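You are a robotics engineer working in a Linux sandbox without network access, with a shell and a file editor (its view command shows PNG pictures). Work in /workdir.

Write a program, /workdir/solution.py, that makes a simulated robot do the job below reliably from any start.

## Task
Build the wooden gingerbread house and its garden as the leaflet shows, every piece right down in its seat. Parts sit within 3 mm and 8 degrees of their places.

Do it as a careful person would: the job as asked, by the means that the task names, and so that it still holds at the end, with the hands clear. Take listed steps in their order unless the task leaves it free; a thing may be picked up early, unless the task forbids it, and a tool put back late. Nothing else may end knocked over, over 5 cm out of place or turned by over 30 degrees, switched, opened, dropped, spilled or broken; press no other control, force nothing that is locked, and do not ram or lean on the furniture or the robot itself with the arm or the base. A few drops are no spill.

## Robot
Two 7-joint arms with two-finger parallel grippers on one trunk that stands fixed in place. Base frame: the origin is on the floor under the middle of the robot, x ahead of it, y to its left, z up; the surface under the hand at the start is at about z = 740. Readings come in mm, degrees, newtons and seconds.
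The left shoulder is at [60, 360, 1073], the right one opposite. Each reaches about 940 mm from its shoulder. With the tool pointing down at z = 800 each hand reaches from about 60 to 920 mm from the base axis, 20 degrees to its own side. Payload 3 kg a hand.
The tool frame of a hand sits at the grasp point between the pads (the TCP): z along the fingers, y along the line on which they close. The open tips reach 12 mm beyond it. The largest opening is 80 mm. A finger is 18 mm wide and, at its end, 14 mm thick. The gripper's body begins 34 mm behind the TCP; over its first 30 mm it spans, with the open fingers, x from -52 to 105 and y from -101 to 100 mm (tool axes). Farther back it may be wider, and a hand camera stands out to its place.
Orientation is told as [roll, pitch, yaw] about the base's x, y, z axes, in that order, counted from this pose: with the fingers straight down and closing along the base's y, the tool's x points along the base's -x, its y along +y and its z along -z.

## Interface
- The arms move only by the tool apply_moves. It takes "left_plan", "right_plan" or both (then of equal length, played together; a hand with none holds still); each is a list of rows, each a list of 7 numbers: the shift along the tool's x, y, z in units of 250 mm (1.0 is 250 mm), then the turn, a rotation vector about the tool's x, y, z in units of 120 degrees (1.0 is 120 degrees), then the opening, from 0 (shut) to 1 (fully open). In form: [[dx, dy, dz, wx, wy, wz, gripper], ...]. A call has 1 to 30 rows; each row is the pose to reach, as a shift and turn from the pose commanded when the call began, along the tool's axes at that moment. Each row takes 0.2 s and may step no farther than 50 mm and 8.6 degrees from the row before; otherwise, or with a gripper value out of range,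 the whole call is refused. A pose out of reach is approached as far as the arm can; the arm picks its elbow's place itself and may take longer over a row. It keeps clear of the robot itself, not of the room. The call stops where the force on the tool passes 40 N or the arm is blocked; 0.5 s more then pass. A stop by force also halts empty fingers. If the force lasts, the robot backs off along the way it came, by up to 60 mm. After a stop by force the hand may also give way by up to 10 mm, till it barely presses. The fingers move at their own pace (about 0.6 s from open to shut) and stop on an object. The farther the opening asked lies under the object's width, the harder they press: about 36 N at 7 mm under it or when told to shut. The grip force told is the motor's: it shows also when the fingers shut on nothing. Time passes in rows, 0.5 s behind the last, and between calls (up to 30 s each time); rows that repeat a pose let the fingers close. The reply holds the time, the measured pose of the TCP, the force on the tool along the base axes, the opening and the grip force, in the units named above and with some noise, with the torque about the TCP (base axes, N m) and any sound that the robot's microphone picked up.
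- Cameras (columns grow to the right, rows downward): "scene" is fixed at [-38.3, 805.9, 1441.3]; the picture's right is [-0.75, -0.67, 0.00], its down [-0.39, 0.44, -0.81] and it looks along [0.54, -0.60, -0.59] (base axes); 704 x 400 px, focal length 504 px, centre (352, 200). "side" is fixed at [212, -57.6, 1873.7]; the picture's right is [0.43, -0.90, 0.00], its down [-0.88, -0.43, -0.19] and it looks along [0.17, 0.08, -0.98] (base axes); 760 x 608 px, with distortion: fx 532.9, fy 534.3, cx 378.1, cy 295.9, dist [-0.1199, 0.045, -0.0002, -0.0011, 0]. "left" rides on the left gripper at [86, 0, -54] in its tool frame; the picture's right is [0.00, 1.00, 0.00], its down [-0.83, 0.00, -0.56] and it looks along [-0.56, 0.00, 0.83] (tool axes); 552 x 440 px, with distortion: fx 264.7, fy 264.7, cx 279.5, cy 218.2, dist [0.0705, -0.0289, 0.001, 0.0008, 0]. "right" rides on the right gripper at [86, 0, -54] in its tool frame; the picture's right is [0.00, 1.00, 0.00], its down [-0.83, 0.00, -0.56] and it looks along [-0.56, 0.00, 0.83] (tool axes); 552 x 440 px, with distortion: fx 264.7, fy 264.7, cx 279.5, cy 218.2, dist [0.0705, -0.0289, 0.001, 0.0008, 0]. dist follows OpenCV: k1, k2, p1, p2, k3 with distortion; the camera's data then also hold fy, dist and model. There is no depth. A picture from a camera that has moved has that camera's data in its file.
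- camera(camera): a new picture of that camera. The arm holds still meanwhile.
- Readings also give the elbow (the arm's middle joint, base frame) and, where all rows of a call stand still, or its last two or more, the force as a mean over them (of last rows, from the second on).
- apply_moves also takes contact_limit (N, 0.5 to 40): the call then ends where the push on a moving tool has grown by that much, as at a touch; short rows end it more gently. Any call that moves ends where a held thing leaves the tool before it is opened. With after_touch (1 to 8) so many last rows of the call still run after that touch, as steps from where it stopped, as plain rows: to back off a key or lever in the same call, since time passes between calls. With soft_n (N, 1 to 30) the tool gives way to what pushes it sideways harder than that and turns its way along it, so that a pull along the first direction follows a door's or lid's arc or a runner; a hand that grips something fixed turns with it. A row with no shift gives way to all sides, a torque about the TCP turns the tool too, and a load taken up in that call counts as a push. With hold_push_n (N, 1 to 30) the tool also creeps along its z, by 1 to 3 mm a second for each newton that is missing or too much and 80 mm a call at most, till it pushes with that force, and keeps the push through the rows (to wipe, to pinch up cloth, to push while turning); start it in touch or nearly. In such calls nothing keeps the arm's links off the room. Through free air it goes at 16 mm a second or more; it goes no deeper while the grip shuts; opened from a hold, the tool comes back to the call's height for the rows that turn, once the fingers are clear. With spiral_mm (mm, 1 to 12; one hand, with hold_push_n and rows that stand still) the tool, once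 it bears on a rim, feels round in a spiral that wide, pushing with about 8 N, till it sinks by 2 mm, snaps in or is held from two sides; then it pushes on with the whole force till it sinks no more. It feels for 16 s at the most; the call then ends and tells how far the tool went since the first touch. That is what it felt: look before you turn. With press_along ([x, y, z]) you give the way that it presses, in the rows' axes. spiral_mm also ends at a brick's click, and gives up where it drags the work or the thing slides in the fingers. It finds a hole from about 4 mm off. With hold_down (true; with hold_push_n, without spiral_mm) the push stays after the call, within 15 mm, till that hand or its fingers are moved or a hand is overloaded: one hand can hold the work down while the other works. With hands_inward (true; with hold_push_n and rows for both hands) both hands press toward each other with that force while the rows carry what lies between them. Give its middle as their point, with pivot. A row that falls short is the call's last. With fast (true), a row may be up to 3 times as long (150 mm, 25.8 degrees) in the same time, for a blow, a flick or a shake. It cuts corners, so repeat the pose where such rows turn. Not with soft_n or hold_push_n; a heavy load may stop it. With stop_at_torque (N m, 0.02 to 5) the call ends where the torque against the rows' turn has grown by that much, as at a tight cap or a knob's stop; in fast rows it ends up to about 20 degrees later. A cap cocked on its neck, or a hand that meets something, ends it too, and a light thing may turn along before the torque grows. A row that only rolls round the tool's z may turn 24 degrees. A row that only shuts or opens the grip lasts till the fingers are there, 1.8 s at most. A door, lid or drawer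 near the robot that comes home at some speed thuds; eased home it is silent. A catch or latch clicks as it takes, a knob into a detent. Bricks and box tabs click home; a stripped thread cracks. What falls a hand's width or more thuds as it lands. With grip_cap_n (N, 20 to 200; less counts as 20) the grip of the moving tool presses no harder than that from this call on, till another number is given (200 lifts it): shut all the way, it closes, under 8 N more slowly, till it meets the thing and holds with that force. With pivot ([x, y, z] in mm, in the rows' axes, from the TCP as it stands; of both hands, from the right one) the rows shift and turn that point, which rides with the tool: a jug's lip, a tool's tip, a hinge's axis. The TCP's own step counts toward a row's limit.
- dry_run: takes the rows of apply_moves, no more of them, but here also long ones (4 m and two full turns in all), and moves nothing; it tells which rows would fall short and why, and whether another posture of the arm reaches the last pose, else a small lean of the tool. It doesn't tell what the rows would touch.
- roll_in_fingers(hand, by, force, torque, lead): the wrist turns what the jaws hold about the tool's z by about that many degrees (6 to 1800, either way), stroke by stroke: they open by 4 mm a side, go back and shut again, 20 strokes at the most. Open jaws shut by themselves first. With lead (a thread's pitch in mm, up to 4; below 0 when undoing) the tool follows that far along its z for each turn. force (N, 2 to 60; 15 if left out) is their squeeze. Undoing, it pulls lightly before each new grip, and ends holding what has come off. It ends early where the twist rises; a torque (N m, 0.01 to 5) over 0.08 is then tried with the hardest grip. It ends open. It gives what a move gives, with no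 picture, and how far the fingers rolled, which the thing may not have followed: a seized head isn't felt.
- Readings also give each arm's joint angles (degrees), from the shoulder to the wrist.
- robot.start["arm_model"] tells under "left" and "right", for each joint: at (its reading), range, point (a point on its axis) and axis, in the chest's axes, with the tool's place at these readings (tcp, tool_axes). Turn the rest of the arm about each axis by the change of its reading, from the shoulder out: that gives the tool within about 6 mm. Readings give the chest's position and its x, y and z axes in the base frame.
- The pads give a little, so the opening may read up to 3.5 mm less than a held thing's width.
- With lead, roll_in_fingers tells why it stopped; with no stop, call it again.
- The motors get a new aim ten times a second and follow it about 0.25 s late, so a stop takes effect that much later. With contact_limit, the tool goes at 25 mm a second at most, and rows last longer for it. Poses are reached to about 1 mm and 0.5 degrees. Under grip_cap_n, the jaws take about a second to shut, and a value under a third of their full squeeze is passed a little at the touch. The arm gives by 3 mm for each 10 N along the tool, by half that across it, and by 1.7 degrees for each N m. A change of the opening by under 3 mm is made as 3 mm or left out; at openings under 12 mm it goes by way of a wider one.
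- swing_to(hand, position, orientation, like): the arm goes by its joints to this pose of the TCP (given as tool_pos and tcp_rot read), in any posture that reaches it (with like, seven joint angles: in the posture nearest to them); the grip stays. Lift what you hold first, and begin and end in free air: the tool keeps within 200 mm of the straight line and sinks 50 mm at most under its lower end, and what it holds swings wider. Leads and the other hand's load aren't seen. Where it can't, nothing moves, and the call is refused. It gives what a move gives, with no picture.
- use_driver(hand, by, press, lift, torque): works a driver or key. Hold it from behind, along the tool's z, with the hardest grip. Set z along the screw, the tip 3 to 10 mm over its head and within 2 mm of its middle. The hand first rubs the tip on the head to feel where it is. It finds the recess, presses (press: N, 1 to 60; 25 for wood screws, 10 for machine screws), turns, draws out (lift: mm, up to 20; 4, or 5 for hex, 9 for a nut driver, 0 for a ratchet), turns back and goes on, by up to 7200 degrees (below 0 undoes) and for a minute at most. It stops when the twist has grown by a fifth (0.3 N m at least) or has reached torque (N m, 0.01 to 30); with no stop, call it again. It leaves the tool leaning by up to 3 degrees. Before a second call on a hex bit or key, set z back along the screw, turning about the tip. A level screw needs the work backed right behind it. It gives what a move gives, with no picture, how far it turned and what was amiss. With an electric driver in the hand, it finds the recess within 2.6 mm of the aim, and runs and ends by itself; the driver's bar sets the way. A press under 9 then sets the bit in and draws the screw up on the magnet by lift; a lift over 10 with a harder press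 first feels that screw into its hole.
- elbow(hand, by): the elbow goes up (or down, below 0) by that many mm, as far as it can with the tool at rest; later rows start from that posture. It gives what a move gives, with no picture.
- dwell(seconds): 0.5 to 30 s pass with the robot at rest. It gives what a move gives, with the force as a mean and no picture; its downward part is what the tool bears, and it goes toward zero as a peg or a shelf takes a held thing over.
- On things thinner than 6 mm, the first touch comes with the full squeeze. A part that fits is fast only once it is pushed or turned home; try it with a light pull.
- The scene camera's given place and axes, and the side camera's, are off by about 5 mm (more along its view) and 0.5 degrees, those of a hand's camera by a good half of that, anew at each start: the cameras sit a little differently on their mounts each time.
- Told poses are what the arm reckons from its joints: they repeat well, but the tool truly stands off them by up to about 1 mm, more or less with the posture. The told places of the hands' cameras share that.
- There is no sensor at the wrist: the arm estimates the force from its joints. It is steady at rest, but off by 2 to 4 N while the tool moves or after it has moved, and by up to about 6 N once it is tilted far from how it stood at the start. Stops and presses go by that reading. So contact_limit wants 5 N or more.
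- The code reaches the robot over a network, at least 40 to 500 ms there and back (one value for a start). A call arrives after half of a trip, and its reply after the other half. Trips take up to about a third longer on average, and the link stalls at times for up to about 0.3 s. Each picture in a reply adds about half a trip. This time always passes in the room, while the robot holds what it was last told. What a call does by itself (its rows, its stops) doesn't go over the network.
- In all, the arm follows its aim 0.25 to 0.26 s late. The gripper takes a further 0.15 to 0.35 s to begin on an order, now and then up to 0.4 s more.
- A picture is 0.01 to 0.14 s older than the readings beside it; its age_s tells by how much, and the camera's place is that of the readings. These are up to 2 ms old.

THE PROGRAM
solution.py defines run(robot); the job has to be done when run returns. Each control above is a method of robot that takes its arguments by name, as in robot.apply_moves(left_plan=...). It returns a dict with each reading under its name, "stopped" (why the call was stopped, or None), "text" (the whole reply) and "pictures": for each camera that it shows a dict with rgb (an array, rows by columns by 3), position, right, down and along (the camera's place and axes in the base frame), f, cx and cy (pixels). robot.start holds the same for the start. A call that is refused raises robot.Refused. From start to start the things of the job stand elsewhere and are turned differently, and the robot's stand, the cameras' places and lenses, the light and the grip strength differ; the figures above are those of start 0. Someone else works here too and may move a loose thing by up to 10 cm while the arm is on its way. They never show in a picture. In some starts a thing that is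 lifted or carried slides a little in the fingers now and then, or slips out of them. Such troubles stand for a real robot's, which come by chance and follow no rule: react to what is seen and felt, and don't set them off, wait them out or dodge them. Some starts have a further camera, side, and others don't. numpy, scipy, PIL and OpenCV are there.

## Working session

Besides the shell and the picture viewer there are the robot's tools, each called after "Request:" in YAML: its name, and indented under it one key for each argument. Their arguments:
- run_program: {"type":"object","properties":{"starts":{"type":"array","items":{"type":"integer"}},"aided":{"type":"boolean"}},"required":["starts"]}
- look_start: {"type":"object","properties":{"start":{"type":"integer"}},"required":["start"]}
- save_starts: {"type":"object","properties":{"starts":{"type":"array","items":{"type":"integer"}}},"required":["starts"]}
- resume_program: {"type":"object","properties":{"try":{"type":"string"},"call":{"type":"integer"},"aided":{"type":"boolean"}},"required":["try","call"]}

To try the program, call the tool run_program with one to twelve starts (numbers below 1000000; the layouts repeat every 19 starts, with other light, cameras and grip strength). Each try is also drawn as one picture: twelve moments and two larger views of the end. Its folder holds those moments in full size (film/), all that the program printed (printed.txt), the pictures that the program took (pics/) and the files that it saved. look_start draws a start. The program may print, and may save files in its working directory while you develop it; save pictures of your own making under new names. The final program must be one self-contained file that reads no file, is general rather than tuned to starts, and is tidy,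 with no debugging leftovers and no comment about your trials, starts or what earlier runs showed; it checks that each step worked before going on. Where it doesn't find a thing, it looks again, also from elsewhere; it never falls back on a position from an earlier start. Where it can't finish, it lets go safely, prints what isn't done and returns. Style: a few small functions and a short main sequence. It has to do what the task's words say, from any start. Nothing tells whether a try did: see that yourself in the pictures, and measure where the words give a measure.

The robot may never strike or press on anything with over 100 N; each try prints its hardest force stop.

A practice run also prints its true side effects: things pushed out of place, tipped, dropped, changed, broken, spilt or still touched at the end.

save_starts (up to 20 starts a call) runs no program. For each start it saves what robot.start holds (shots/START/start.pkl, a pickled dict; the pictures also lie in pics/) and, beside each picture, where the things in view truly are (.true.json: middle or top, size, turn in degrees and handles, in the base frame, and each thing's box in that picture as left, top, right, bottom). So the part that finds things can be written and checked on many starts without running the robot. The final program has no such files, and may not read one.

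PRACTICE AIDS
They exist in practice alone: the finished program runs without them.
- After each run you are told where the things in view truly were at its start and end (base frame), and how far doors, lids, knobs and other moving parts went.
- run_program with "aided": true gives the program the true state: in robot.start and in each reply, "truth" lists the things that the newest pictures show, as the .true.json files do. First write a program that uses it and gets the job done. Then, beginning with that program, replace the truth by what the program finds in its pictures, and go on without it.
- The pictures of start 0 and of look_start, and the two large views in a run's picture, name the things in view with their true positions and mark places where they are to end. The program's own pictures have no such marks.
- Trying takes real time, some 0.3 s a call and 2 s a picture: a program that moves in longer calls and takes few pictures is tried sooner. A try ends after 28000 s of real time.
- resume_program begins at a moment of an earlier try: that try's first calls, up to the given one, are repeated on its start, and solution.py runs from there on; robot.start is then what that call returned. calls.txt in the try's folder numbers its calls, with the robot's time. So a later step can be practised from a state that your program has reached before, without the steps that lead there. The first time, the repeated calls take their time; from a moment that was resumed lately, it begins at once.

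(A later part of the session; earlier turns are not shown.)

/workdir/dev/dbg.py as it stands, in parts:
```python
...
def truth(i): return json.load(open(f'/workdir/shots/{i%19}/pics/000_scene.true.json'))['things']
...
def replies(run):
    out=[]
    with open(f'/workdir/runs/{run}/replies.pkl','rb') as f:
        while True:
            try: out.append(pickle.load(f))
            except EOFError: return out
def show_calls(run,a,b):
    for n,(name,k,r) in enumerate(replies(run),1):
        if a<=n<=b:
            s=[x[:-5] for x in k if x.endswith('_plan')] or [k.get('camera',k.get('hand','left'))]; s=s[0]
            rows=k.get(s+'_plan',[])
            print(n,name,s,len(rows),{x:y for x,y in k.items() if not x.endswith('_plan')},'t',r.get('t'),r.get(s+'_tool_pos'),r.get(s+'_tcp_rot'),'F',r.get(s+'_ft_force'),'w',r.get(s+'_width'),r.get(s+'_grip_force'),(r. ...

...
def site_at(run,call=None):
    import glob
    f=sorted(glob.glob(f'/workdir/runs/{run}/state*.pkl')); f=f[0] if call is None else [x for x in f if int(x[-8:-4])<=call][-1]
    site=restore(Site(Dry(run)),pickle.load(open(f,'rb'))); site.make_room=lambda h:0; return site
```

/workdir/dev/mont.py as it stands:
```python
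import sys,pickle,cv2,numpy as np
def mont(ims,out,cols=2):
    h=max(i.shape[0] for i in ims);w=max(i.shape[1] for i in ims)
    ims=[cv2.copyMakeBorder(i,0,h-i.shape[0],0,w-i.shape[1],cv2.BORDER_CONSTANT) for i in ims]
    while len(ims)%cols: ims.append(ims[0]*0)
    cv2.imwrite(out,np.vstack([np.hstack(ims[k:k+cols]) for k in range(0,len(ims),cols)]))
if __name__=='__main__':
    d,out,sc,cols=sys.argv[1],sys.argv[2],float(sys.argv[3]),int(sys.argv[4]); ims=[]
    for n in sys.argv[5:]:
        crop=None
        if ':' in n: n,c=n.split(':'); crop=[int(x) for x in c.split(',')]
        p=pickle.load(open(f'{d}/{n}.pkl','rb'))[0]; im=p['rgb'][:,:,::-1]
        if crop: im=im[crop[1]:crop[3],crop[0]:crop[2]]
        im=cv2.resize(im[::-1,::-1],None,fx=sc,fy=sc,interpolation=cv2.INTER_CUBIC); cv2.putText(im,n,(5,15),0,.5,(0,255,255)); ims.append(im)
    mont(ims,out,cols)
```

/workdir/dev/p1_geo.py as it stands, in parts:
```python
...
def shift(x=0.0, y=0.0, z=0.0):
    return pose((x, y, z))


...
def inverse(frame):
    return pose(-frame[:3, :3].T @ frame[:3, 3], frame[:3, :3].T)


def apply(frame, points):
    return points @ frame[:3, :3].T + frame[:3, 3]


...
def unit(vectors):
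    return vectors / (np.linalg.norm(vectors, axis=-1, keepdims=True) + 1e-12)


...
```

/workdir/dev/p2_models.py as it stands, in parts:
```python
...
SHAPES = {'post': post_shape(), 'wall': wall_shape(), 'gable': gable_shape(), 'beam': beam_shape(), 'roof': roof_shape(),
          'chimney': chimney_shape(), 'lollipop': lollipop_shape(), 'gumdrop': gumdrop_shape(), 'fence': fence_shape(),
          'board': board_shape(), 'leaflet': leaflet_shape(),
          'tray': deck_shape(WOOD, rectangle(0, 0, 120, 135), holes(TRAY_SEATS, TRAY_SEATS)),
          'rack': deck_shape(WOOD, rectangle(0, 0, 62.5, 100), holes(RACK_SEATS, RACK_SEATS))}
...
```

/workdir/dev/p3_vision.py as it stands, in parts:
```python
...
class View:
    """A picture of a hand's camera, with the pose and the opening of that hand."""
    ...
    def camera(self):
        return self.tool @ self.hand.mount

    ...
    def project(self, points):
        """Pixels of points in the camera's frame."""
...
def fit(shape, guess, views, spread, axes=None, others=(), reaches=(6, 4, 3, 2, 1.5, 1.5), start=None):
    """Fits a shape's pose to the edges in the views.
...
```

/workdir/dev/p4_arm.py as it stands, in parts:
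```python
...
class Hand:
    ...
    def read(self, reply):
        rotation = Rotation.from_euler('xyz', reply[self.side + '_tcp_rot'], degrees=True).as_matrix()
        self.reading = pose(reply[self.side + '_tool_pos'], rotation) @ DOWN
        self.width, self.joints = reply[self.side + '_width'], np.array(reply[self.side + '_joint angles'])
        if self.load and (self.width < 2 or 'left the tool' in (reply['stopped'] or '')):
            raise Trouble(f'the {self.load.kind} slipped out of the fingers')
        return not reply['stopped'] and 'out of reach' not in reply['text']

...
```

Request:
run_program:
  starts: [1,2,3,4,5,6]

```text
start 1: the program did not end by itself; ended at 102 s after 42 calls; force stops 0; side effects: none; picture: runs/009_start1/film.png
truly, at the start (base frame, mm): snowy base board middle [673.0, 49.0, 749.0], turned -179.0 degrees; grooved corner post middle [603.0, -188.0, 787.0], turned -94.0 degrees; grooved corner post middle [600.0, -247.0, 787.0], turned -94.0 degrees; grooved corner post middle [596.0, -307.0, 787.0], turned -94.0 degrees; grooved corner post middle [592.0, -367.0, 787.0], turned -94.0 degrees; window wall middle [621.0, 364.0, 788.0], turned -107.0 degrees; window wall middle [668.0, 350.0, 788.0], turned -107.0 degrees; door gable middle [716.0, 335.0, 809.0], turned -107.0 degrees; door gable middle [764.0, 321.0, 809.0], turned -107.0 degrees; white ridge beam middle [471.0, 16.0, 753.0], turned -178.0 degrees; roof panel middle [469.0, 281.0, 756.0], turned -156.0 degrees; roof panel middle [486.0, 442.0, 756.0], turned 160.0 degrees; red chimney middle [428.0, -23.0, 763.0], turned 139.0 degrees; wooden lollipop middle [671.0, -232.0, 791.0], turned -94.0 degrees; wooden lollipop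 middle [665.0, -332.0, 791.0], turned -94.0 degrees; wooden gumdrop middle [430.0, 143.0, 756.0], turned 87.0 degrees
truly, at the end (base frame, mm): snowy base board middle [673.0, 49.0, 749.0], turned -179.0 degrees; grooved corner post middle [603.0, -188.0, 787.0], turned -94.0 degrees; grooved corner post middle [600.0, -247.0, 787.0], turned -94.0 degrees; grooved corner post middle [596.0, -307.0, 787.0], turned -94.0 degrees; grooved corner post middle [592.0, -367.0, 787.0], turned -94.0 degrees; window wall middle [621.0, 364.0, 788.0], turned -107.0 degrees; window wall middle [668.0, 350.0, 788.0], turned -107.0 degrees; door gable middle [716.0, 335.0, 809.0], turned -107.0 degrees; door gable middle [764.0, 321.0, 809.0], turned -107.0 degrees; white ridge beam middle [471.0, 16.0, 753.0], turned -178.0 degrees; roof panel middle [469.0, 281.0, 756.0], turned -156.0 degrees; roof panel middle [486.0, 442.0, 756.0], turned 160.0 degrees; red chimney middle [428.0, -23.0, 763.0], turned 139.0 degrees; wooden lollipop middle [671.0, -232.0, 791.0], turned -94.0 degrees; wooden lollipop middle [665.0, -332.0, 791.0], turned -94.0 degrees; wooden gumdrop middle [430.0, 143.0, 756.0], turned 87.0 degrees

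start 2: the program did not end by itself; ended at 126 s after 48 calls; force stops 0; side effects: none; picture: runs/009_start2/film.png
truly, at the start (base frame, mm): snowy base board middle [578.0, 30.0, 749.0], turned -90.0 degrees; grooved corner post middle [600.0, -203.0, 787.0], turned -90.0 degrees; grooved corner post middle [600.0, -263.0, 787.0], turned -90.0 degrees; grooved corner post middle [599.0, -323.0, 787.0], turned -90.0 degrees; grooved corner post middle [599.0, -383.0, 787.0], turned -90.0 degrees; window wall middle [576.0, 315.0, 788.0], turned -94.0 degrees; window wall middle [626.0, 311.0, 788.0], turned -94.0 degrees; door gable middle [676.0, 308.0, 809.0], turned -94.0 degrees; door gable middle [726.0, 305.0, 809.0], turned -94.0 degrees; white ridge beam middle [412.0, 60.0, 753.0], turned 161.0 degrees; roof panel middle [419.0, 251.0, 756.0], turned -4.0 degrees; roof panel middle [473.0, 426.0, 756.0], turned 14.0 degrees; red chimney middle [391.0, -356.0, 763.0], turned -127.0 degrees; wooden lollipop middle [670.0, -244.0, 791.0], turned -90.0 degrees; wooden lollipop middle [669.0, -344.0, 791.0], turned -90.0 degrees; wooden gumdrop middle [559.0, -138.0, 756.0], turned 45.0 degrees
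truly, at the end (base frame, mm): snowy base board middle [578.0, 30.0, 749.0], turned -90.0 degrees; grooved corner post middle [600.0, -203.0, 787.0], turned -90.0 degrees; grooved corner post middle [600.0, -263.0, 787.0], turned -90.0 degrees; grooved corner post middle [599.0, -323.0, 787.0], turned -90.0 degrees; grooved corner post middle [599.0, -383.0, 787.0], turned -90.0 degrees; window wall middle [576.0, 315.0, 788.0], turned -94.0 degrees; window wall middle [626.0, 311.0, 788.0], turned -94.0 degrees; door gable middle [676.0, 308.0, 809.0], turned -94.0 degrees; door gable middle [726.0, 305.0, 809.0], turned -94.0 degrees; white ridge beam middle [412.0, 60.0, 753.0], turned 161.0 degrees; roof panel middle [419.0, 251.0, 756.0], turned -4.0 degrees; roof panel middle [473.0, 426.0, 756.0], turned 14.0 degrees; red chimney middle [391.0, -356.0, 763.0], turned -127.0 degrees; wooden lollipop middle [670.0, -244.0, 791.0], turned -90.0 degrees; wooden lollipop middle [669.0, -344.0, 791.0], turned -90.0 degrees; wooden gumdrop middle [559.0, -138.0, 756.0], turned 45.0 degrees

start 3: the program ran to its end; ended at 833 s after 504 calls; force stops 0; side effects: none; picture: runs/009_start3/film.png
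truly, at the start (base frame, mm): snowy base board middle [628.0, -70.0, 749.0], turned -90.0 degrees; grooved corner post middle [662.0, -276.0, 787.0], turned -90.0 degrees; grooved corner post middle [662.0, -336.0, 787.0], turned -90.0 degrees; grooved corner post middle [663.0, -396.0, 787.0], turned -90.0 degrees; grooved corner post middle [663.0, -456.0, 787.0], turned -90.0 degrees; window wall middle [598.0, 261.0, 788.0], turned -104.0 degrees; window wall middle [647.0, 249.0, 788.0], turned -104.0 degrees; door gable middle [695.0, 237.0, 809.0], turned -104.0 degrees; door gable middle [744.0, 225.0, 809.0], turned -104.0 degrees; white ridge beam middle [455.0, -23.0, 753.0], turned 158.0 degrees; roof panel middle [490.0, 138.0, 756.0], turned -2.0 degrees; roof panel middle [472.0, 301.0, 756.0], turned 108.0 degrees; red chimney middle [747.0, -522.0, 751.0], turned 55.0 degrees; wooden lollipop middle [732.0, -316.0, 791.0], turned -90.0 degrees; wooden lollipop middle [733.0, -416.0, 791.0], turned -90.0 degrees; wooden gumdrop middle [621.0, -229.0, 756.0], turned -62.0 degrees
truly, at the end (base frame, mm): snowy base board middle [628.0, -70.0, 749.0], turned -90.0 degrees; grooved corner post middle [708.0, -14.0, 787.0], turned 0.0 degrees; grooved corner post middle [708.0, -124.0, 787.0], turned 0.0 degrees; grooved corner post middle [618.0, -14.0, 787.0], turned 0.0 degrees; grooved corner post middle [618.0, -125.0, 787.0], turned 1.0 degrees; window wall middle [663.0, -14.0, 801.0], turned 0.0 degrees; window wall middle [663.0, -124.0, 801.0], turned -180.0 degrees; door gable middle [708.0, -70.0, 822.0], turned -90.0 degrees; door gable middle [618.0, -70.0, 822.0], turned -90.0 degrees; white ridge beam middle [663.0, -70.0, 883.0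], turned -90.0 degrees; roof panel middle [663.0, -119.0, 868.0], turned 90.0 degrees; roof panel middle [663.0, -20.0, 868.0], turned -90.0 degrees; red chimney middle [662.0, -69.0, 908.0], turned 180.0 degrees; wooden lollipop middle [583.0, 36.0, 791.0], turned 89.0 degrees; wooden lollipop middle [583.0, -176.0, 791.0], turned 90.0 degrees; wooden gumdrop middle [621.0, -229.0, 756.0], turned -62.0 degrees
Trying again: no grip brings the gumdrop to its place.
SKIPPED a gumdrop could not be seated
Trying again: no grip brings the gumdrop to its place.
SKIPPED a gumdrop could not be seated
Trying again: no grip brings the gumdrop to its place.
SKIPPED a gumdrop could not be seated
Trying again: no grip brings the gumdrop to its place.
SKIPPED a gumdrop could not be seated
The house and its garden are built.

start 4: the program ran to its end; ended at 1025 s after 616 calls; force stops 0; side effects: none; picture: runs/009_start4/film.png
truly, at the start (base frame, mm): snowy base board middle [643.0, 85.0, 749.0], turned -88.0 degrees; grooved corner post middle [672.0, -112.0, 787.0], turned -96.0 degrees; grooved corner post middle [666.0, -172.0, 787.0], turned -96.0 degrees; grooved corner post middle [660.0, -232.0, 787.0], turned -96.0 degrees; grooved corner post middle [654.0, -292.0, 787.0], turned -96.0 degrees; window wall middle [628.0, 369.0, 788.0], turned -87.0 degrees; window wall middle [678.0, 372.0, 788.0], turned -87.0 degrees; door gable middle [728.0, 374.0, 809.0], turned -87.0 degrees; door gable middle [778.0, 377.0, 809.0], turned -87.0 degrees; white ridge beam middle [477.0, 116.0, 753.0], turned -161.0 degrees; roof panel middle [485.0, 338.0, 756.0], turned -15.0 degrees; roof panel middle [508.0, 482.0, 756.0], turned 70.0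 degrees; red chimney middle [548.0, -375.0, 763.0], turned 111.0 degrees; wooden lollipop middle [738.0, -159.0, 791.0], turned -96.0 degrees; wooden lollipop middle [728.0, -259.0, 791.0], turned -96.0 degrees; wooden gumdrop middle [628.0, -401.0, 756.0], turned -104.0 degrees
truly, at the end (base frame, mm): snowy base board middle [643.0, 85.0, 749.0], turned -88.0 degrees; grooved corner post middle [721.0, 143.0, 787.0], turned -89.0 degrees; grooved corner post middle [724.0, 33.0, 787.0], turned -88.0 degrees; grooved corner post middle [631.0, 140.0, 787.0], turned -88.0 degrees; grooved corner post middle [634.0, 29.0, 787.0], turned -89.0 degrees; window wall middle [676.0, 141.0, 801.0], turned 2.0 degrees; window wall middle [679.0, 31.0, 801.0], turned 2.0 degrees; door gable middle [723.0, 88.0, 822.0], turned -88.0 degrees; door gable middle [633.0, 85.0, 822.0], turned -88.0 degrees; white ridge beam middle [677.0, 86.0, 883.0], turned -88.0 degrees; roof panel middle [677.0, 136.0, 868.0], turned -88.0 degrees; roof panel middle [679.0, 37.0, 868.0], turned -88.0 degrees; red chimney middle [682.0, -157.0, 769.0], turned 65.0 degrees; wooden lollipop middle [594.0, 190.0, 791.0], turned -88.0 degrees; wooden lollipop middle [601.0, -23.0, 791.0], turned -88.0 degrees; wooden gumdrop middle [559.0, 109.0, 762.0], turned 103.0 degrees
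Trying again: the chimney slipped out of the fingers.
Trying again: no grip brings the chimney to its place.
SKIPPED a chimney could not be seated
Trying again: the gumdrop slipped out of the fingers.
Trying again: no grip brings the gumdrop to its place.
SKIPPED a gumdrop could not be seated
Trying again: no grip brings the gumdrop to its place.
SKIPPED a gumdrop could not be seated
The house and its garden are built.

start 5: the program did not end by itself; ended at 108 s after 47 calls; force stops 0; side effects: none; picture: runs/009_start5/film.png
truly, at the start (base frame, mm): snowy base board middle [525.0, 136.0, 749.0], turned 12.0 degrees; grooved corner post middle [478.0, -63.0, 787.0], turned -88.0 degrees; grooved corner post middle [479.0, -123.0, 787.0], turned -88.0 degrees; grooved corner post middle [481.0, -183.0, 787.0], turned -88.0 degrees; grooved corner post middle [483.0, -243.0, 787.0], turned -88.0 degrees; window wall middle [489.0, 409.0, 788.0], turned -98.0 degrees; window wall middle [538.0, 402.0, 788.0], turned -98.0 degrees; door gable middle [587.0, 394.0, 809.0], turned -98.0 degrees; door gable middle [637.0, 387.0, 809.0], turned -98.0 degrees; white ridge beam middle [285.0, 155.0, 753.0], turned 174.0 degrees; roof panel middle [313.0, 303.0, 756.0], turned 0.0 degrees; roof panel middle [442.0, 617.0, 756.0], turned -39.0 degrees; red chimney middle [448.0, -367.0, 763.0], turned 35.0 degrees; wooden lollipop middle [549.0, -101.0, 791.0], turned -88.0 degrees; wooden lollipop middle [552.0, -201.0, 791.0], turned -88.0 degrees; wooden gumdrop middle [617.0, -79.0, 756.0], turned -1.0 degrees
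truly, at the end (base frame, mm): snowy base board middle [525.0, 136.0, 749.0], turned 12.0 degrees; grooved corner post middle [478.0, -63.0, 787.0], turned -88.0 degrees; grooved corner post middle [479.0, -123.0, 787.0], turned -88.0 degrees; grooved corner post middle [481.0, -183.0, 787.0], turned -88.0 degrees; grooved corner post middle [483.0, -243.0, 787.0], turned -88.0 degrees; window wall middle [489.0, 409.0, 788.0], turned -98.0 degrees; window wall middle [538.0, 402.0, 788.0], turned -98.0 degrees; door gable middle [587.0, 394.0, 809.0], turned -98.0 degrees; door gable middle [637.0, 387.0, 809.0], turned -98.0 degrees; white ridge beam middle [285.0, 155.0, 753.0], turned 174.0 degrees; roof panel middle [313.0, 303.0, 756.0], turned 0.0 degrees; roof panel middle [442.0, 617.0, 756.0], turned -39.0 degrees; red chimney middle [448.0, -367.0, 763.0], turned 35.0 degrees; wooden lollipop middle [549.0, -101.0, 791.0], turned -88.0 degrees; wooden lollipop middle [552.0, -201.0, 791.0], turned -88.0 degrees; wooden gumdrop middle [617.0, -79.0, 756.0], turned -1.0 degrees

start 6: the program ran to its end; ended at 1056 s after 582 calls; force stops 0; side effects: none; picture: runs/009_start6/film.png
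truly, at the start (base frame, mm): snowy base board middle [535.0, -92.0, 749.0], turned -88.0 degrees; grooved corner post middle [548.0, -275.0, 787.0], turned -90.0 degrees; grooved corner post middle [548.0, -335.0, 787.0], turned -90.0 degrees; grooved corner post middle [548.0, -395.0, 787.0], turned -90.0 degrees; grooved corner post middle [548.0, -455.0, 787.0], turned -90.0 degrees; window wall middle [515.0, 162.0, 788.0], turned -77.0 degrees; window wall middle [564.0, 173.0, 788.0], turned -77.0 degrees; door gable middle [613.0, 185.0, 809.0], turned -77.0 degrees; door gable middle [661.0, 196.0, 809.0], turned -77.0 degrees; white ridge beam middle [378.0, -166.0, 753.0], turned -155.0 degrees; roof panel middle [376.0, 140.0, 756.0], turned -90.0 degrees; roof panel middle [518.0, 386.0, 756.0], turned -135.0 degrees; red chimney middle [706.0, -87.0, 763.0], turned -50.0 degrees; wooden lollipop middle [618.0, -315.0, 791.0], turned -90.0 degrees; wooden lollipop middle [618.0, -415.0, 791.0], turned -90.0 degrees; wooden gumdrop middle [469.0, -526.0, 756.0], turned 8.0 degrees
truly, at the end (base frame, mm): snowy base board middle [535.0, -92.0, 749.0], turned -88.0 degrees; grooved corner post middle [614.0, -35.0, 787.0], turned -88.0 degrees; grooved corner post middle [617.0, -145.0, 787.0], turned 1.0 degrees; grooved corner post middle [524.0, -38.0, 787.0], turned 2.0 degrees; grooved corner post middle [527.0, -148.0, 787.0], turned 1.0 degrees; window wall middle [569.0, -37.0, 801.0], turned 2.0 degrees; window wall middle [572.0, -146.0, 801.0], turned 2.0 degrees; door gable middle [616.0, -91.0, 822.0], turned -89.0 degrees; door gable middle [526.0, -93.0, 822.0], turned -88.0 degrees; white ridge beam middle [570.0, -91.0, 883.0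], turned -89.0 degrees; roof panel middle [572.0, -141.0, 868.0], turned -89.0 degrees; roof panel middle [569.0, -42.0, 868.0], turned -89.0 degrees; red chimney middle [706.0, -87.0, 763.0], turned -50.0 degrees; wooden lollipop middle [487.0, 12.0, 791.0], turned 92.0 degrees; wooden lollipop middle [494.0, -199.0, 791.0], turned 92.0 degrees; wooden gumdrop middle [452.0, -68.0, 762.0], turned -128.0 degrees
Trying again: no grip brings the chimney to its place.
SKIPPED a chimney could not be seated
Trying again: the gumdrop slipped out of the fingers.
Trying again: no grip brings the gumdrop to its place.
SKIPPED a gumdrop could not be seated
The house and its garden are built.
```

```bash
cd /workdir/runs; ls 009_start1 | head -20; cat 009_start1/printed.txt; tail -n 2 009_start[125]/log.txt | cut -c1-150; dmesg 2>/dev/null | tail -3; cat /sys/fs/cgroup/memory.events /sys/fs/cgroup/memory.max /sys/fs/cgroup/memory.peak 2>/dev/null; free -m; tail -qn1 009_start[346]/log.txt; grep -h "LEG\|TROUBLE\|stop\|sound\|pushed" 009_start4/log.txt | cut -c1-150
```

```text
calls.txt
film
film.png
log.txt
ov0001.jpg
ov0002.jpg
ov0003.jpg
ov0004.jpg
ov0005.jpg
ov0006.jpg
ov0007.jpg
pics
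printed.txt
replies.pkl
solution.py
start.pkl
==> 009_start1/log.txt <==
102s c42 p19 follow rack [ 2.03  1.29  0.7   0.08 -0.07 -0.02] 0.82  #6
102s c42 p19 follow board [ 0.03  0.01 -0.04 -0.09 -0.01 -0.  ] 0.94  #7

==> 009_start2/log.txt <==
125s c48 p22 follow rack [-0.04 -0.67 -0.01 -0.07  0.01  0.18] 0.85  #6
125s c48 p22 follow board [-0.01 -0.    0.04 -0.02 -0.01 -0.02] 0.95  #7

==> 009_start5/log.txt <==
108s c47 p21 follow rack [-2.24 -0.91  1.14 -0.22  0.34  0.09] 0.79  #6
108s c47 p21 follow board [0.02 0.   0.02 0.05 0.02 0.02] 0.94  #7
               total        used        free      shared  buff/cache   available
Mem:            3984         335        3485          13         385        3649
Swap:              0           0           0
833s c504 p106 END cpu 548.65 wall 1433.17 
1025s c616 p125 END cpu 425.3 wall 1423.7 
1056s c582 p120 END cpu 432.12 wall 1483.11 
102s c46 p20 LEG post left 0.0 [ 0.  0. 59.  0. -0.  0.] True 
164s c70 p24 pushed post True [ 0.48  0.01 -0.36 -0.11 -0.    0.4 ] 
174s c76 p25 LEG post right 0.0 [ 0.  0. 59.  0. -0.  0.] True 
202s c98 p29 pushed post True [ 0.32 -0.04 -0.01 -0.13 -0.14 -0.16] 
206s c103 p30 LEG post right 0.0 [ 0.  0. 59.  0. -0.  0.] True 
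233s c125 p34 pushed post True [ 0.59  0.09 -0.6  -0.16 -0.19 -0.11] 
237s c130 p35 LEG post right 0.0 [ 0.  0. 59.  0. -0.  0.] True 
265s c150 p39 pushed post True [-0.1   0.25 -0.1  -0.14  0.15 -0.36] 
276s c157 p40 LEG wall left 6.2 [-26.   0.  81.   0. -35.   0.] True 
306s c179 p44 pushed wall False [-0.26  0.01 69.5   0.13 -0.15  0.04] 
316s c187 p45 pushed wall True [ 1.51 -0.47 -0.52  0.01 -0.48  0.01] 
321s c192 p46 LEG wall left 6.2 [-26.   0.  81.   0. -35.   0.] True 
358s c216 p50 pushed wall True [ 0.57 -0.7  -1.22  0.3  -0.18  0.15] 
362s c221 p51 LEG gable left 0.0 [  0.   0. 108.   0.  -0.   0.] True 
393s c242 p55 pushed gable True [ 0.3  -0.2  -0.9  -0.04  0.01 -0.31] 
397s c247 p56 LEG gable left 0.0 [  0.   0. 108.   0.  -0.   0.] True 
430s c272 p60 pushed gable True [-0.3   0.3  -1.17 -0.23  0.02 -0.13] 
435s c277 p61 LEG beam left 0.0 [ 0.  0. 13.  0. -0. 90.] True 
465s c300 p65 pushed beam True [ 1.28  0.1  -1.04 -0.1  -0.23 -0.05] 
469s c305 p66 LEG roof left 3.9 [  0.     0.    21.5    3.93 -14.65  29.83] True 
505s c327 p70 pushed roof True [-0.88  0.47 -0.31 -0.18 -0.12  0.25] 
510s c332 p71 LEG roof left 3.9 [ 0.    0.   21.5  -3.93 14.65 29.83] True 
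540s c354 p75 pushed roof True [ 0.27  0.13 -0.68  0.06 -0.12 -0.26] 
549s c360 p76 LEG chimney right 0.0 [ 0.  0. 30.  0. -0.  0.] True 
565s c370 p78   stop apply_moves stopped in row 9 (right hand): the held thing left the tool; the commanded pose is now the measured one [-0.5, 2.7, -
565s c370 p78 TROUBLE the chimney slipped out of the fingers 
587s c383 p83 LEG lollipop right 3.0 [ 0.  0. 67.  0. -0.  0.] True 
631s c406 p87 pushed lollipop False [ 1.37  0.11 13.31  0.45 -0.31 -0.29] 
640s c415 p88 pushed lollipop True [-0.41  0.09  0.36  0.38 -0.06  0.15] 
644s c420 p89 LEG lollipop right 0.2 [  0.   0.  67.   0. -10.   0.] True 
670s c437 p93 pushed lollipop True [-0.04 -0.47 -1.87  0.19  0.13  0.05] 
674s c442 p94 LEG gumdrop right 11.1 [  0.     0.    16.67   0.   -40.     0.  ] True 
712s c461 p98 pushed gumdrop False [-0.89  0.17 11.18  0.04  0.    0.2 ] 
716s c466 p99   stop apply_moves stopped in row 1 (right hand): the held thing left the tool; the commanded pose is now the measured one [-1.6, -2.8, 
716s c466 p99 TROUBLE the gumdrop slipped out of the fingers 
757s c477 p101 LEG gumdrop right 8.3 [  0.     0.    16.67   0.   -40.     0.  ] True 
765s c481 p102 LEG gumdrop right 11.6 [  0.     0.    16.67   0.   -40.     0.  ] True 
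828s c500 p106 pushed gumdrop False [-0.33  0.29 10.91  0.16  0.45  0.36] 
836s c509 p107 pushed gumdrop False [-1.05  0.5  10.93 -0.22 -0.02 -0.06] 
842s c515 p108 pushed gumdrop False [ 0.79  0.23 12.06  0.21  0.18 -0.21] 
852s c525 p109 pushed gumdrop True [-1.13  0.43 -0.53 -0.05 -0.17 -0.15] 
856s c530 p110 LEG gumdrop right 1.9 [  0.     0.    14.93   0.   -10.     0.  ] True 
904s c556 p114 pushed gumdrop True [ 0.16 -0.29  0.38  0.1  -0.12  0.13] 
907s c561 p115 LEG fence right 3.5 [ -0.   -13.5   22.    23.51 -23.51  87.75] True 
970s c579 p119 pushed fence True [ 0.08  0.34 -0.1   0.19 -0.09 -0.07] 
974s c584 p120 LEG fence right 3.0 [  0.    13.5   22.   -23.51  23.51  87.75] True 
1012s c609 p124 pushed fence True [ 0.02  0.45 -1.14 -0.15 -0.13  0.01] 
```

View /workdir/runs/009_start4/film.png

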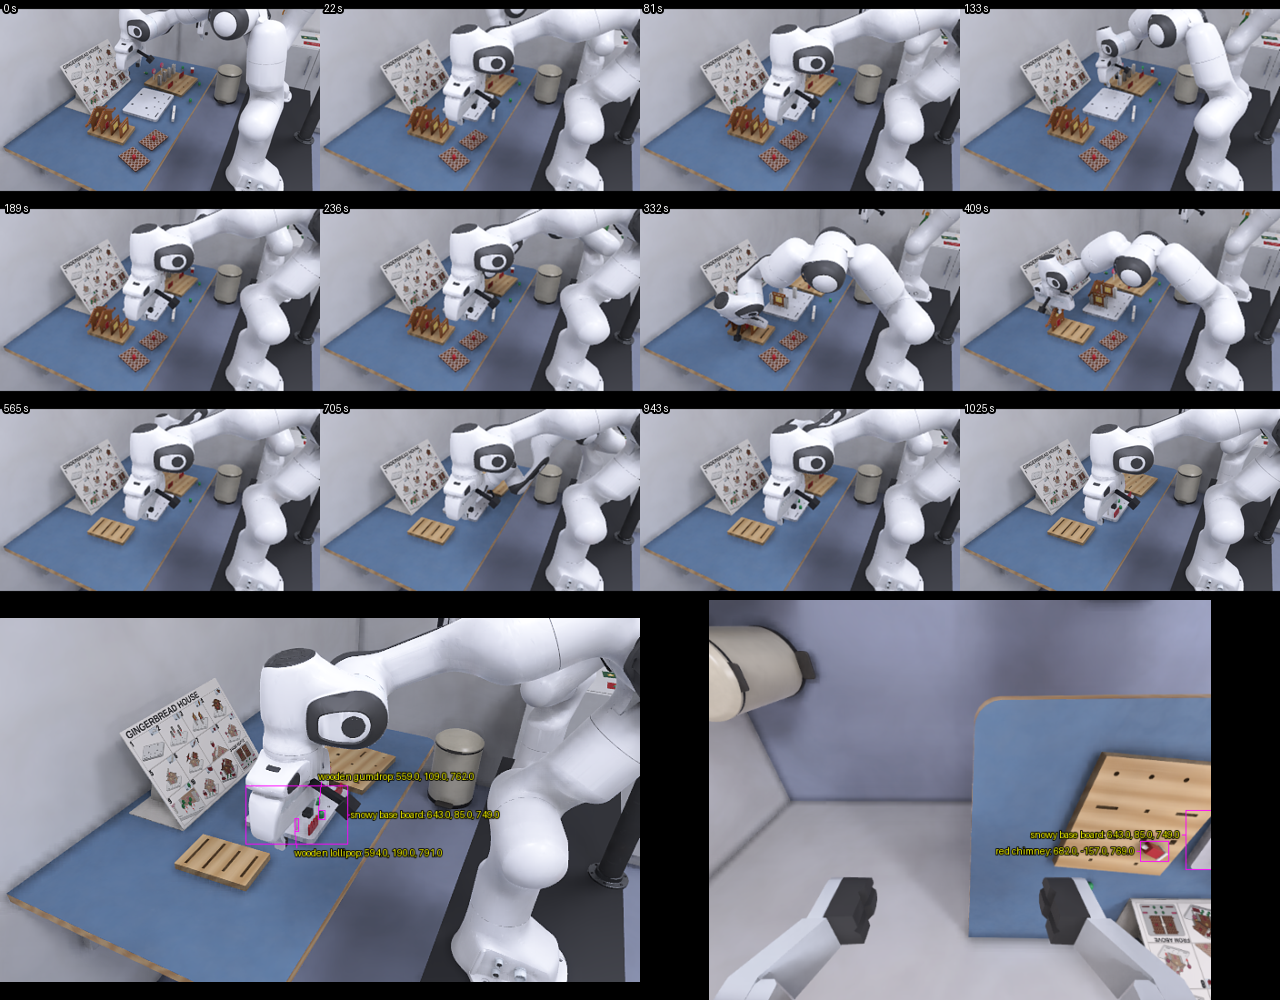

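```bash
cd /workdir/runs; awk '{c=substr($2,2)+0} c>=360 && c<=383 || c>=442 && c<=560' 009_start4/log.txt | cut -c1-220; cd ../dev; python -c "
from dbg import *
show_calls('009_start4',363,371);show_calls('009_start4',459,467)" | cut -c1-190
```

```text
549s c360 p76 LEG chimney right 0.0 [ 0.  0. 30.  0. -0.  0.] True 
554s c362 p77 search chimney [(array([ 548., -375.,  763.]), 1.0, 0.72, 0.76), (array([ 548., -375.,  763.]), 1.0, 0.71, 0.75), (array([ 548., -375.,  763.]), 1.0, 0.72, 0.74), (array([ 548., -375.,  763.]), 1.0, 0.71, 0
554s c362 p77 refit chimney [ 0.05 -0.01 -0.05  0.   -0.01  0.12] 0.71  #138
556s c364 p78 refit chimney [ 0.3   0.14 -0.36 -0.01 -0.02 -0.14] 0.76  #139
560s c367 p78 gripped chimney 23.5 [ 0.02  0.03 -0.11 -0.13 -0.17  0.25] 
565s c370 p78   stop apply_moves stopped in row 9 (right hand): the held thing left the tool; the commanded pose is now the measured one [-0.5, 2.7, -0.7] 
565s c370 p78 TROUBLE the chimney slipped out of the fingers 
587s c382 p83 search chimney [(array([ 682., -157.,  769.]), 0.1, 0.81, 0.88), (array([ 682., -157.,  769.]), 0.1, 0.81, 0.88), (array([ 682., -157.,  769.]), 0.1, 0.8, 0.89), (array([ 682., -157.,  769.]), 0.1, 0.81, 0.
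587s c383 p83 LEG lollipop right 3.0 [ 0.  0. 67.  0. -0.  0.] True 
674s c442 p94 LEG gumdrop right 11.1 [  0.     0.    16.67   0.   -40.     0.  ] True 
692s c445 p95 search gumdrop [(array([438., -38., 755.]), 1.0, 0.71, 0.68), (array([438., -38., 755.]), 1.0, 0.71, 0.68), (array([438., -38., 755.]), 1.0, 0.71, 0.66), (array([438., -38., 755.]), 1.0, 0.69, 0.63)]  #163
692s c445 p95 refit gumdrop [ 0.82 -0.02 -0.68 -0.01  0.    0.15] 0.7  #164
694s c447 p96 refit gumdrop [-0.25  0.03  0.29  0.   -0.   -0.08] 0.54  #165
699s c451 p96 gripped gumdrop 16.7 [ 0.08 -0.06  0.35 -0.3  -0.45  0.07] 
705s c455 p97 load gumdrop [ 0.05 -0.01  0.09  0.01 -0.02 -0.01] 0.18 [ 1.26 -0.05 -4.1   0.08 -0.88 -0.06] 0.73  #166
705s c455 p97 follow board [ 1.21 -0.58 -0.18 -0.26 -0.13 -0.18] 0.74  #167
707s c457 p98 load gumdrop [-0.01 -0.02 -0.04  0.01 -0.01 -0.01] 0.7 [ 0.02 -0.01  0.01  0.01  0.4  -0.01] 0.71  #168
707s c457 p98 follow board [-0.06  0.11  0.12  0.13  0.06  0.01] 0.76  #169
710s c460 p98 poised gumdrop [-0.16  0.14 14.97  0.11 -0.1   0.26] 
712s c461 p98 pushed gumdrop False [-0.89  0.17 11.18  0.04  0.    0.2 ] 
713s c464 p99 load gumdrop [ 0.   -0.01 -0.01  0.01 -0.07 -0.01] 0.69 [-0.06 -0.01 -0.01  0.01 -0.37 -0.01] 0.69  #170
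713s c464 p99 follow board [-0.14  0.02 -0.21  0.01  0.02  0.04] 0.76  #171
716s c466 p99   stop apply_moves stopped in row 1 (right hand): the held thing left the tool; the commanded pose is now the measured one [-1.6, -2.8, -1.0] 
716s c466 p99 TROUBLE the gumdrop slipped out of the fingers 
738s c475 p101 search gumdrop [(array([590., 112., 774.]), 1.0, 0.41, 0.4), (array([589., 112., 774.]), 1.0, 0.43, 0.41), (array([590., 112., 774.]), 1.0, 0.41, 0.39), (array([590., 112., 774.]), 1.0, 0.43, 0.42)]  #172
757s c477 p101 LEG gumdrop right 8.3 [  0.     0.    16.67   0.   -40.     0.  ] True 
765s c480 p102 search gumdrop [(array([596., 111., 766.]), 0.0, 0.7, 0.62), (array([596., 111., 766.]), 0.0, 0.69, 0.6), (array([596., 111., 767.]), 0.0, 0.7, 0.61), (array([596., 111., 767.]), 0.0, 0.5, 0.4)]  #173
765s c480 p102 refit gumdrop [-0.29 -0.12 -0.27 -0.74  0.03 -0.  ] 0.72  #174
765s c481 p102 LEG gumdrop right 11.6 [  0.     0.    16.67   0.   -40.     0.  ] True 
802s c484 p103 search gumdrop [(array([ 449., -237.,  755.]), 1.0, 0.78, 0.92), (array([ 449., -237.,  755.]), 1.0, 0.78, 0.93), (array([ 449., -237.,  755.]), 1.0, 0.79, 0.88), (array([ 449., -237.,  755.]), 1.0, 0.78, 
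802s c484 p103 refit gumdrop [ 0.48 -0.04 -0.46  0.    0.    0.49] 0.78  #176
804s c486 p104 refit gumdrop [-0.62  0.14  0.64 -0.   -0.    2.6 ] 0.75  #177
809s c490 p104 gripped gumdrop 16.7 [-0.04 -0.03  0.36  0.3  -0.05 -0.1 ] 
820s c495 p105 load gumdrop [ 0.11  0.02 -0.15 -0.01 -0.03  0.01] 0.41 [ 1.21 -0.01 -2.09 -0.02  1.05  0.02] 0.74  #178
820s c495 p105 follow board [-0.02 -0.42 -0.13 -0.16 -0.05  0.33] 0.72  #179
823s c497 p106 load gumdrop [ 0.07  0.01  0.03 -0.01 -0.1   0.01] 0.72 [ 0.18  0.01 -0.08 -0.01 -0.81  0.01] 0.75  #180
823s c497 p106 follow board [ 0.09 -0.03  0.01  0.07  0.05 -0.09] 0.73  #181
826s c499 p106 poised gumdrop [-0.26 -0.01 14.3   0.16  0.35  0.36] 
828s c500 p106 pushed gumdrop False [-0.33  0.29 10.91  0.16  0.45  0.36] 
830s c503 p107 load gumdrop [ 0.03  0.    0.01 -0.01 -0.12  0.01] 0.74 [-0.87 -0.02  0.74  0.02 -0.96 -0.02] 0.76  #182
830s c503 p107 follow board [-0.51 -0.1   0.2  -0.01  0.   -0.11] 0.7  #183
834s c508 p107 poised gumdrop [-0.02  0.54 14.03 -0.22 -0.12 -0.06] 
836s c509 p107 pushed gumdrop False [-1.05  0.5  10.93 -0.22 -0.02 -0.06] 
838s c512 p108 load gumdrop [ 0.02 -0.   -0.01  0.01 -0.08 -0.01] 0.74 [ 0.06  0.   -0.09  0.03 -0.65 -0.02] 0.75  #184
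838s c512 p108 follow board [-0.11  0.26 -0.09  0.01 -0.01 -0.01] 0.71  #185
840s c514 p108 poised gumdrop [ 1.1   0.19 15.06  0.28  0.18 -0.24] 
842s c515 p108 pushed gumdrop False [ 0.79  0.23 12.06  0.21  0.18 -0.21] 
844s c518 p109 load gumdrop [-0.02  0.    0.03  0.   -0.08 -0.  ] 0.72 [-0.53 -0.    0.65 -0.01  0.86  0.01] 0.73  #186
844s c518 p109 follow board [ 0.39  0.27 -0.01  0.01  0.03  0.05] 0.73  #187
848s c523 p109 poised gumdrop [-1.29  0.09 15.37 -0.12 -0.17 -0.22] 
852s c525 p109 pushed gumdrop True [-1.13  0.43 -0.53 -0.05 -0.17 -0.15] 
856s c529 p110 follow board [ 0.32 -0.43  0.17 -0.06 -0.01  0.14] 0.74  #188
856s c529 p110 refit gumdrop [ 0.09 -0.05 -0.29 -0.52  0.06 -0.15] 0.68  #189
856s c529 p110 left gumdrop 0.68 [ 0.09 -0.05 -0.29 -0.52  0.06 -0.15] 
856s c530 p110 LEG gumdrop right 1.9 [  0.     0.    14.93   0.   -10.     0.  ] True 
874s c533 p111 search gumdrop [(array([ 627., -401.,  756.]), 1.0, 0.72, 0.7), (array([ 627., -401.,  756.]), 1.0, 0.71, 0.72), (array([ 627., -401.,  756.]), 1.0, 0.68, 0.67), (array([ 627., -401.,  756.]), 1.0, 0.73, 0
874s c533 p111 refit gumdrop [ 0.09  0.05 -0.21  0.    0.   -0.35] 0.73  #191
876s c535 p112 refit gumdrop [ 0.84 -0.34 -0.81  0.   -0.01 -0.33] 0.79  #192
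884s c542 p112 gripped gumdrop 16.7 [ 0.56  0.59 -0.22  0.55 -0.11  0.28] 
893s c547 p113 load gumdrop [-0.16 -0.01 -0.26 -0.02 -0.01  0.  ] 0.6 [ 0.31  0.04 -1.39 -0.04  1.86  0.01] 0.8  #193
893s c547 p113 follow board [-0.07  0.82 -0.4  -0.05  0.03 -0.19] 0.74  #194
895s c549 p114 load gumdrop [-0.05 -0.01  0.    0.   -0.11 -0.  ] 0.71 [-0.23  0.01  0.18  0.   -0.5  -0.  ] 0.73  #195
895s c549 p114 follow board [-0.03  0.14 -0.14  0.13 -0.06 -0.04] 0.78  #196
900s c554 p114 poised gumdrop [-0.03 -0.38 15.68  0.2  -0.22  0.15] 
904s c556 p114 pushed gumdrop True [ 0.16 -0.29  0.38  0.1  -0.12  0.13] 
907s c560 p115 follow board [-0.05 -0.37  0.22 -0.1   0.05  0.06] 0.73  #197
907s c560 p115 refit gumdrop [ 0.09 -0.23 -0.57 -0.05 -0.01 -0.05] 0.6  #198
907s c560 p115 left gumdrop 0.6 [ 0.09 -0.23 -0.57 -0.05 -0.01 -0.05] 
363 apply_moves right 3 {} t 556.1 [549.5, -375.0, 816.7] [-0.1, 0.1, 22.1] F [0.0, 2.1, -0.3] w 35.6 0.0 
364 camera right 0 {'camera': 'right'} t None None None F None w None None 
365 apply_moves right 6 {'contact_limit': 12} t 558.1 [549.0, -374.7, 784.3] [-0.1, 0.2, 22.1] F [0.4, 0.9, 0.0] w 35.6 0.1 
366 apply_moves right 2 {'contact_limit': 12} t 559.1 [549.4, -374.7, 780.7] [0.2, -0.2, 21.6] F [-0.2, 0.3, -0.5] w 35.6 0.1 
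367 apply_moves right 2 {} t 560.4 [549.4, -374.8, 780.6] [0.2, -0.2, 21.6] F [-0.1, 0.1, -0.5] w 23.5 37.9 
368 apply_moves right 2 {'contact_limit': 20} t 561.4 [549.1, -375.1, 786.6] [0.2, -0.2, 21.6] F [0.3, 0.9, -1.1] w 23.5 37.4 
369 apply_moves right 3 {} t 562.5 [549.5, -375.2, 806.9] [0.2, -0.2, 21.6] F [-1.0, 2.1, -1.1] w 23.5 37.8 
370 apply_moves right 18 {} t 564.7 [690.4, -171.6, 896.1] [0.6, -0.1, 12.7] F [-0.5, 2.7, -0.7] w 0.0 29.4 stopped in row 9 (right hand): the held thing left the tool; the comma
371 apply_moves right 2 {} t 565.9 [690.2, -171.6, 896.1] [0.6, -0.1, 12.7] F [-0.8, 0.2, -0.7] w 15.9 0.0 
459 apply_moves right 1 {} t 709.4 [599.1, 112.1, 787.5] [-0.4, -39.7, 11.7] F [-2.2, -1.1, -1.3] w 16.7 38.2 
460 apply_moves right 1 {} t 710.1 [598.4, 112.1, 787.5] [0.3, -39.6, 11.8] F [-1.7, -2.9, -2.2] w 16.7 38.0 
461 apply_moves right 6 {'contact_limit': 9} t 711.9 [597.7, 112.0, 783.7] [0.2, -39.5, 11.8] F [-4.1, -1.7, -0.1] w 16.7 38.4 stopped in row 6 (right hand): the force on the tool changed by
462 apply_moves right 1 {'contact_limit': 25} t 712.6 [597.8, 111.7, 787.9] [0.2, -39.5, 11.8] F [-0.3, -3.4, 0.9] w 16.7 37.5 
463 apply_moves right 1 {} t 713.4 [599.3, 112.2, 797.1] [0.3, -39.5, 11.8] F [-1.5, -0.5, -2.7] w 16.7 38.2 
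464 camera right 0 {'camera': 'right'} t None None None F None w None None 
465 apply_moves right 2 {} t 715.0 [598.2, 112.0, 787.4] [0.2, -39.5, 11.2] F [-3.1, -0.4, 1.6] w 17.0 0.0 
466 apply_moves right 1 {} t 715.9 [599.6, 112.2, 790.5] [0.4, -39.8, 11.1] F [-1.6, -2.8, -1.0] w 0.0 26.1 stopped in row 1 (right hand): the held thing left the tool; the comma
467 apply_moves right 2 {} t 717.0 [599.5, 112.2, 790.4] [0.4, -39.7, 11.1] F [-2.4, -2.9, -2.3] w 15.9 0.2 
```

```bash
cd /workdir/dev; cat > ovs.py <<'E'
import sys,cv2,numpy as np
run=sys.argv[1]; args=sys.argv[2:]; crop=None
if ',' in args[0]: crop=list(map(int,args[0].split(','))); args=args[1:]
ims=[]
for a in args:
    im=cv2.imread(f'/workdir/runs/{run}/ov{int(a):04d}.jpg')
    if crop: im=im[crop[1]:crop[3],crop[0]:crop[2]]
    im=np.ascontiguousarray(im); cv2.putText(im,a,(5,30),0,1,(0,255,255),2); ims.append(im)
n=len(ims); c=min(n,2 if n in(2,4) else 3)
while len(ims)%c: ims.append(ims[0]*0)
M=np.vstack([np.hstack(ims[k:k+c]) for k in range(0,len(ims),c)]); s=min(1,1400/M.shape[1],1100/M.shape[0])
cv2.imwrite('/tmp/m.png',cv2.resize(M,None,fx=s,fy=s,interpolation=cv2.INTER_AREA))
E
python ovs.py 009_start4 320,200,780,600 165 166 177 178 192 193
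```

```text
(no output)
```

View /tmp/m.png

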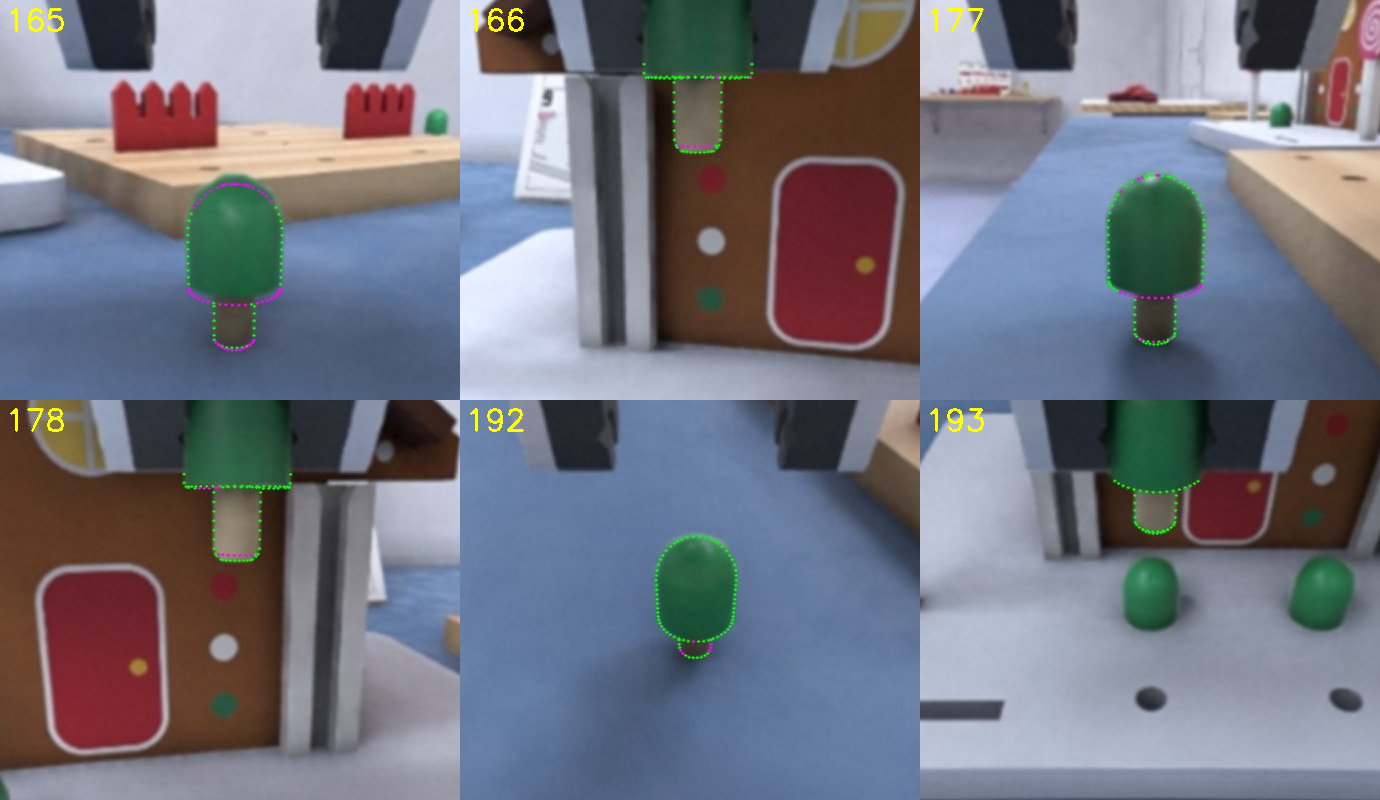

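```bash
cd /workdir/dev; cat >> dbg.py <<'E'
def views_in(run,site,calls):
    R=replies(run); out=[]
    for c in calls:
        name,k,r=R[c-1]; side=k['camera']; h=site.hands[side=='right']
        last=[x[2] for x in R[:c] if x[0] in('apply_moves','swing_to')][-1]; h.load=None; h.read(last)
        p=dict(r['pictures'][side]); p['rgb']=cv2.imdecode(p['rgb'],1); out.append(View(p,h))
    return out
E
cat > t18.py <<'E'
from dbg import *
print(truth(4)[15])
run='009_start4'; site=site_at(run,481); vs=views_in(run,site,[484,486,495,445,447])
sh=SHAPES['gumdrop']
T,s=fit(sh,shift(449,-237,752),vs[:2],[3,3,3,.1,.1,.1]); print(T[:3,3],s)
T2,s=fit(sh,shift(438,-38,752),vs[3:],[3,3,3,.1,.1,.1]); print(T2[:3,3],s)
# rectified side view on a plane through the axis
ims=[]
for v,F in ((vs[0],T),(vs[1],T),(vs[3],T2),(vs[4],T2)):
    e=v.camera[:3,3]-F[:3,3]; u=unit(np.cross(Z,e)); print(e)
    a,b=np.meshgrid(np.arange(-13,13,.08),np.arange(25,-16,-.08))
    P=F[:3,3]+a[...,None]*u+b[...,None]*Z
    im=cv2.remap(v.image,v.project(apply(inverse(v.camera),P)),None,cv2.INTER_CUBIC)[:,:,::-1]*1.5
    im=np.clip(im,0,255).astype(np.uint8).copy()
    for z in range(-15,25,5): cv2.line(im,(0,int((25-z)/.08)),(325,int((25-z)/.08)),(0,255,255) if z==0 else (255,255,255),1)
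    for x in (-9,-4,4,9): cv2.line(im,(int((x+13)/.08),0),(int((x+13)/.08),600),(255,0,255),1)
    ims.append(im)
cv2.imwrite('/tmp/m.png',np.hstack(ims))
E
python t18.py
```

```text
{'name': 'wooden gumdrop', 'centre': [628.0, -401.0, 756.0], 'size': [18.0, 18.0, 32.0], 'yaw': -104.0, 'tilt': 0, 'foot_top_z': [740.0, 773.0], 'box': [399, 125, 405, 134]}
[ 448.52 -237.24  751.67] 0.77102715
[436.97 -37.44 752.24] 0.6873207
[-15.59 -97.18  81.96]
[-11.53 -94.95  34.75]
[-76.29  60.15  80.56]
[-75.58  58.74  34.79]
```

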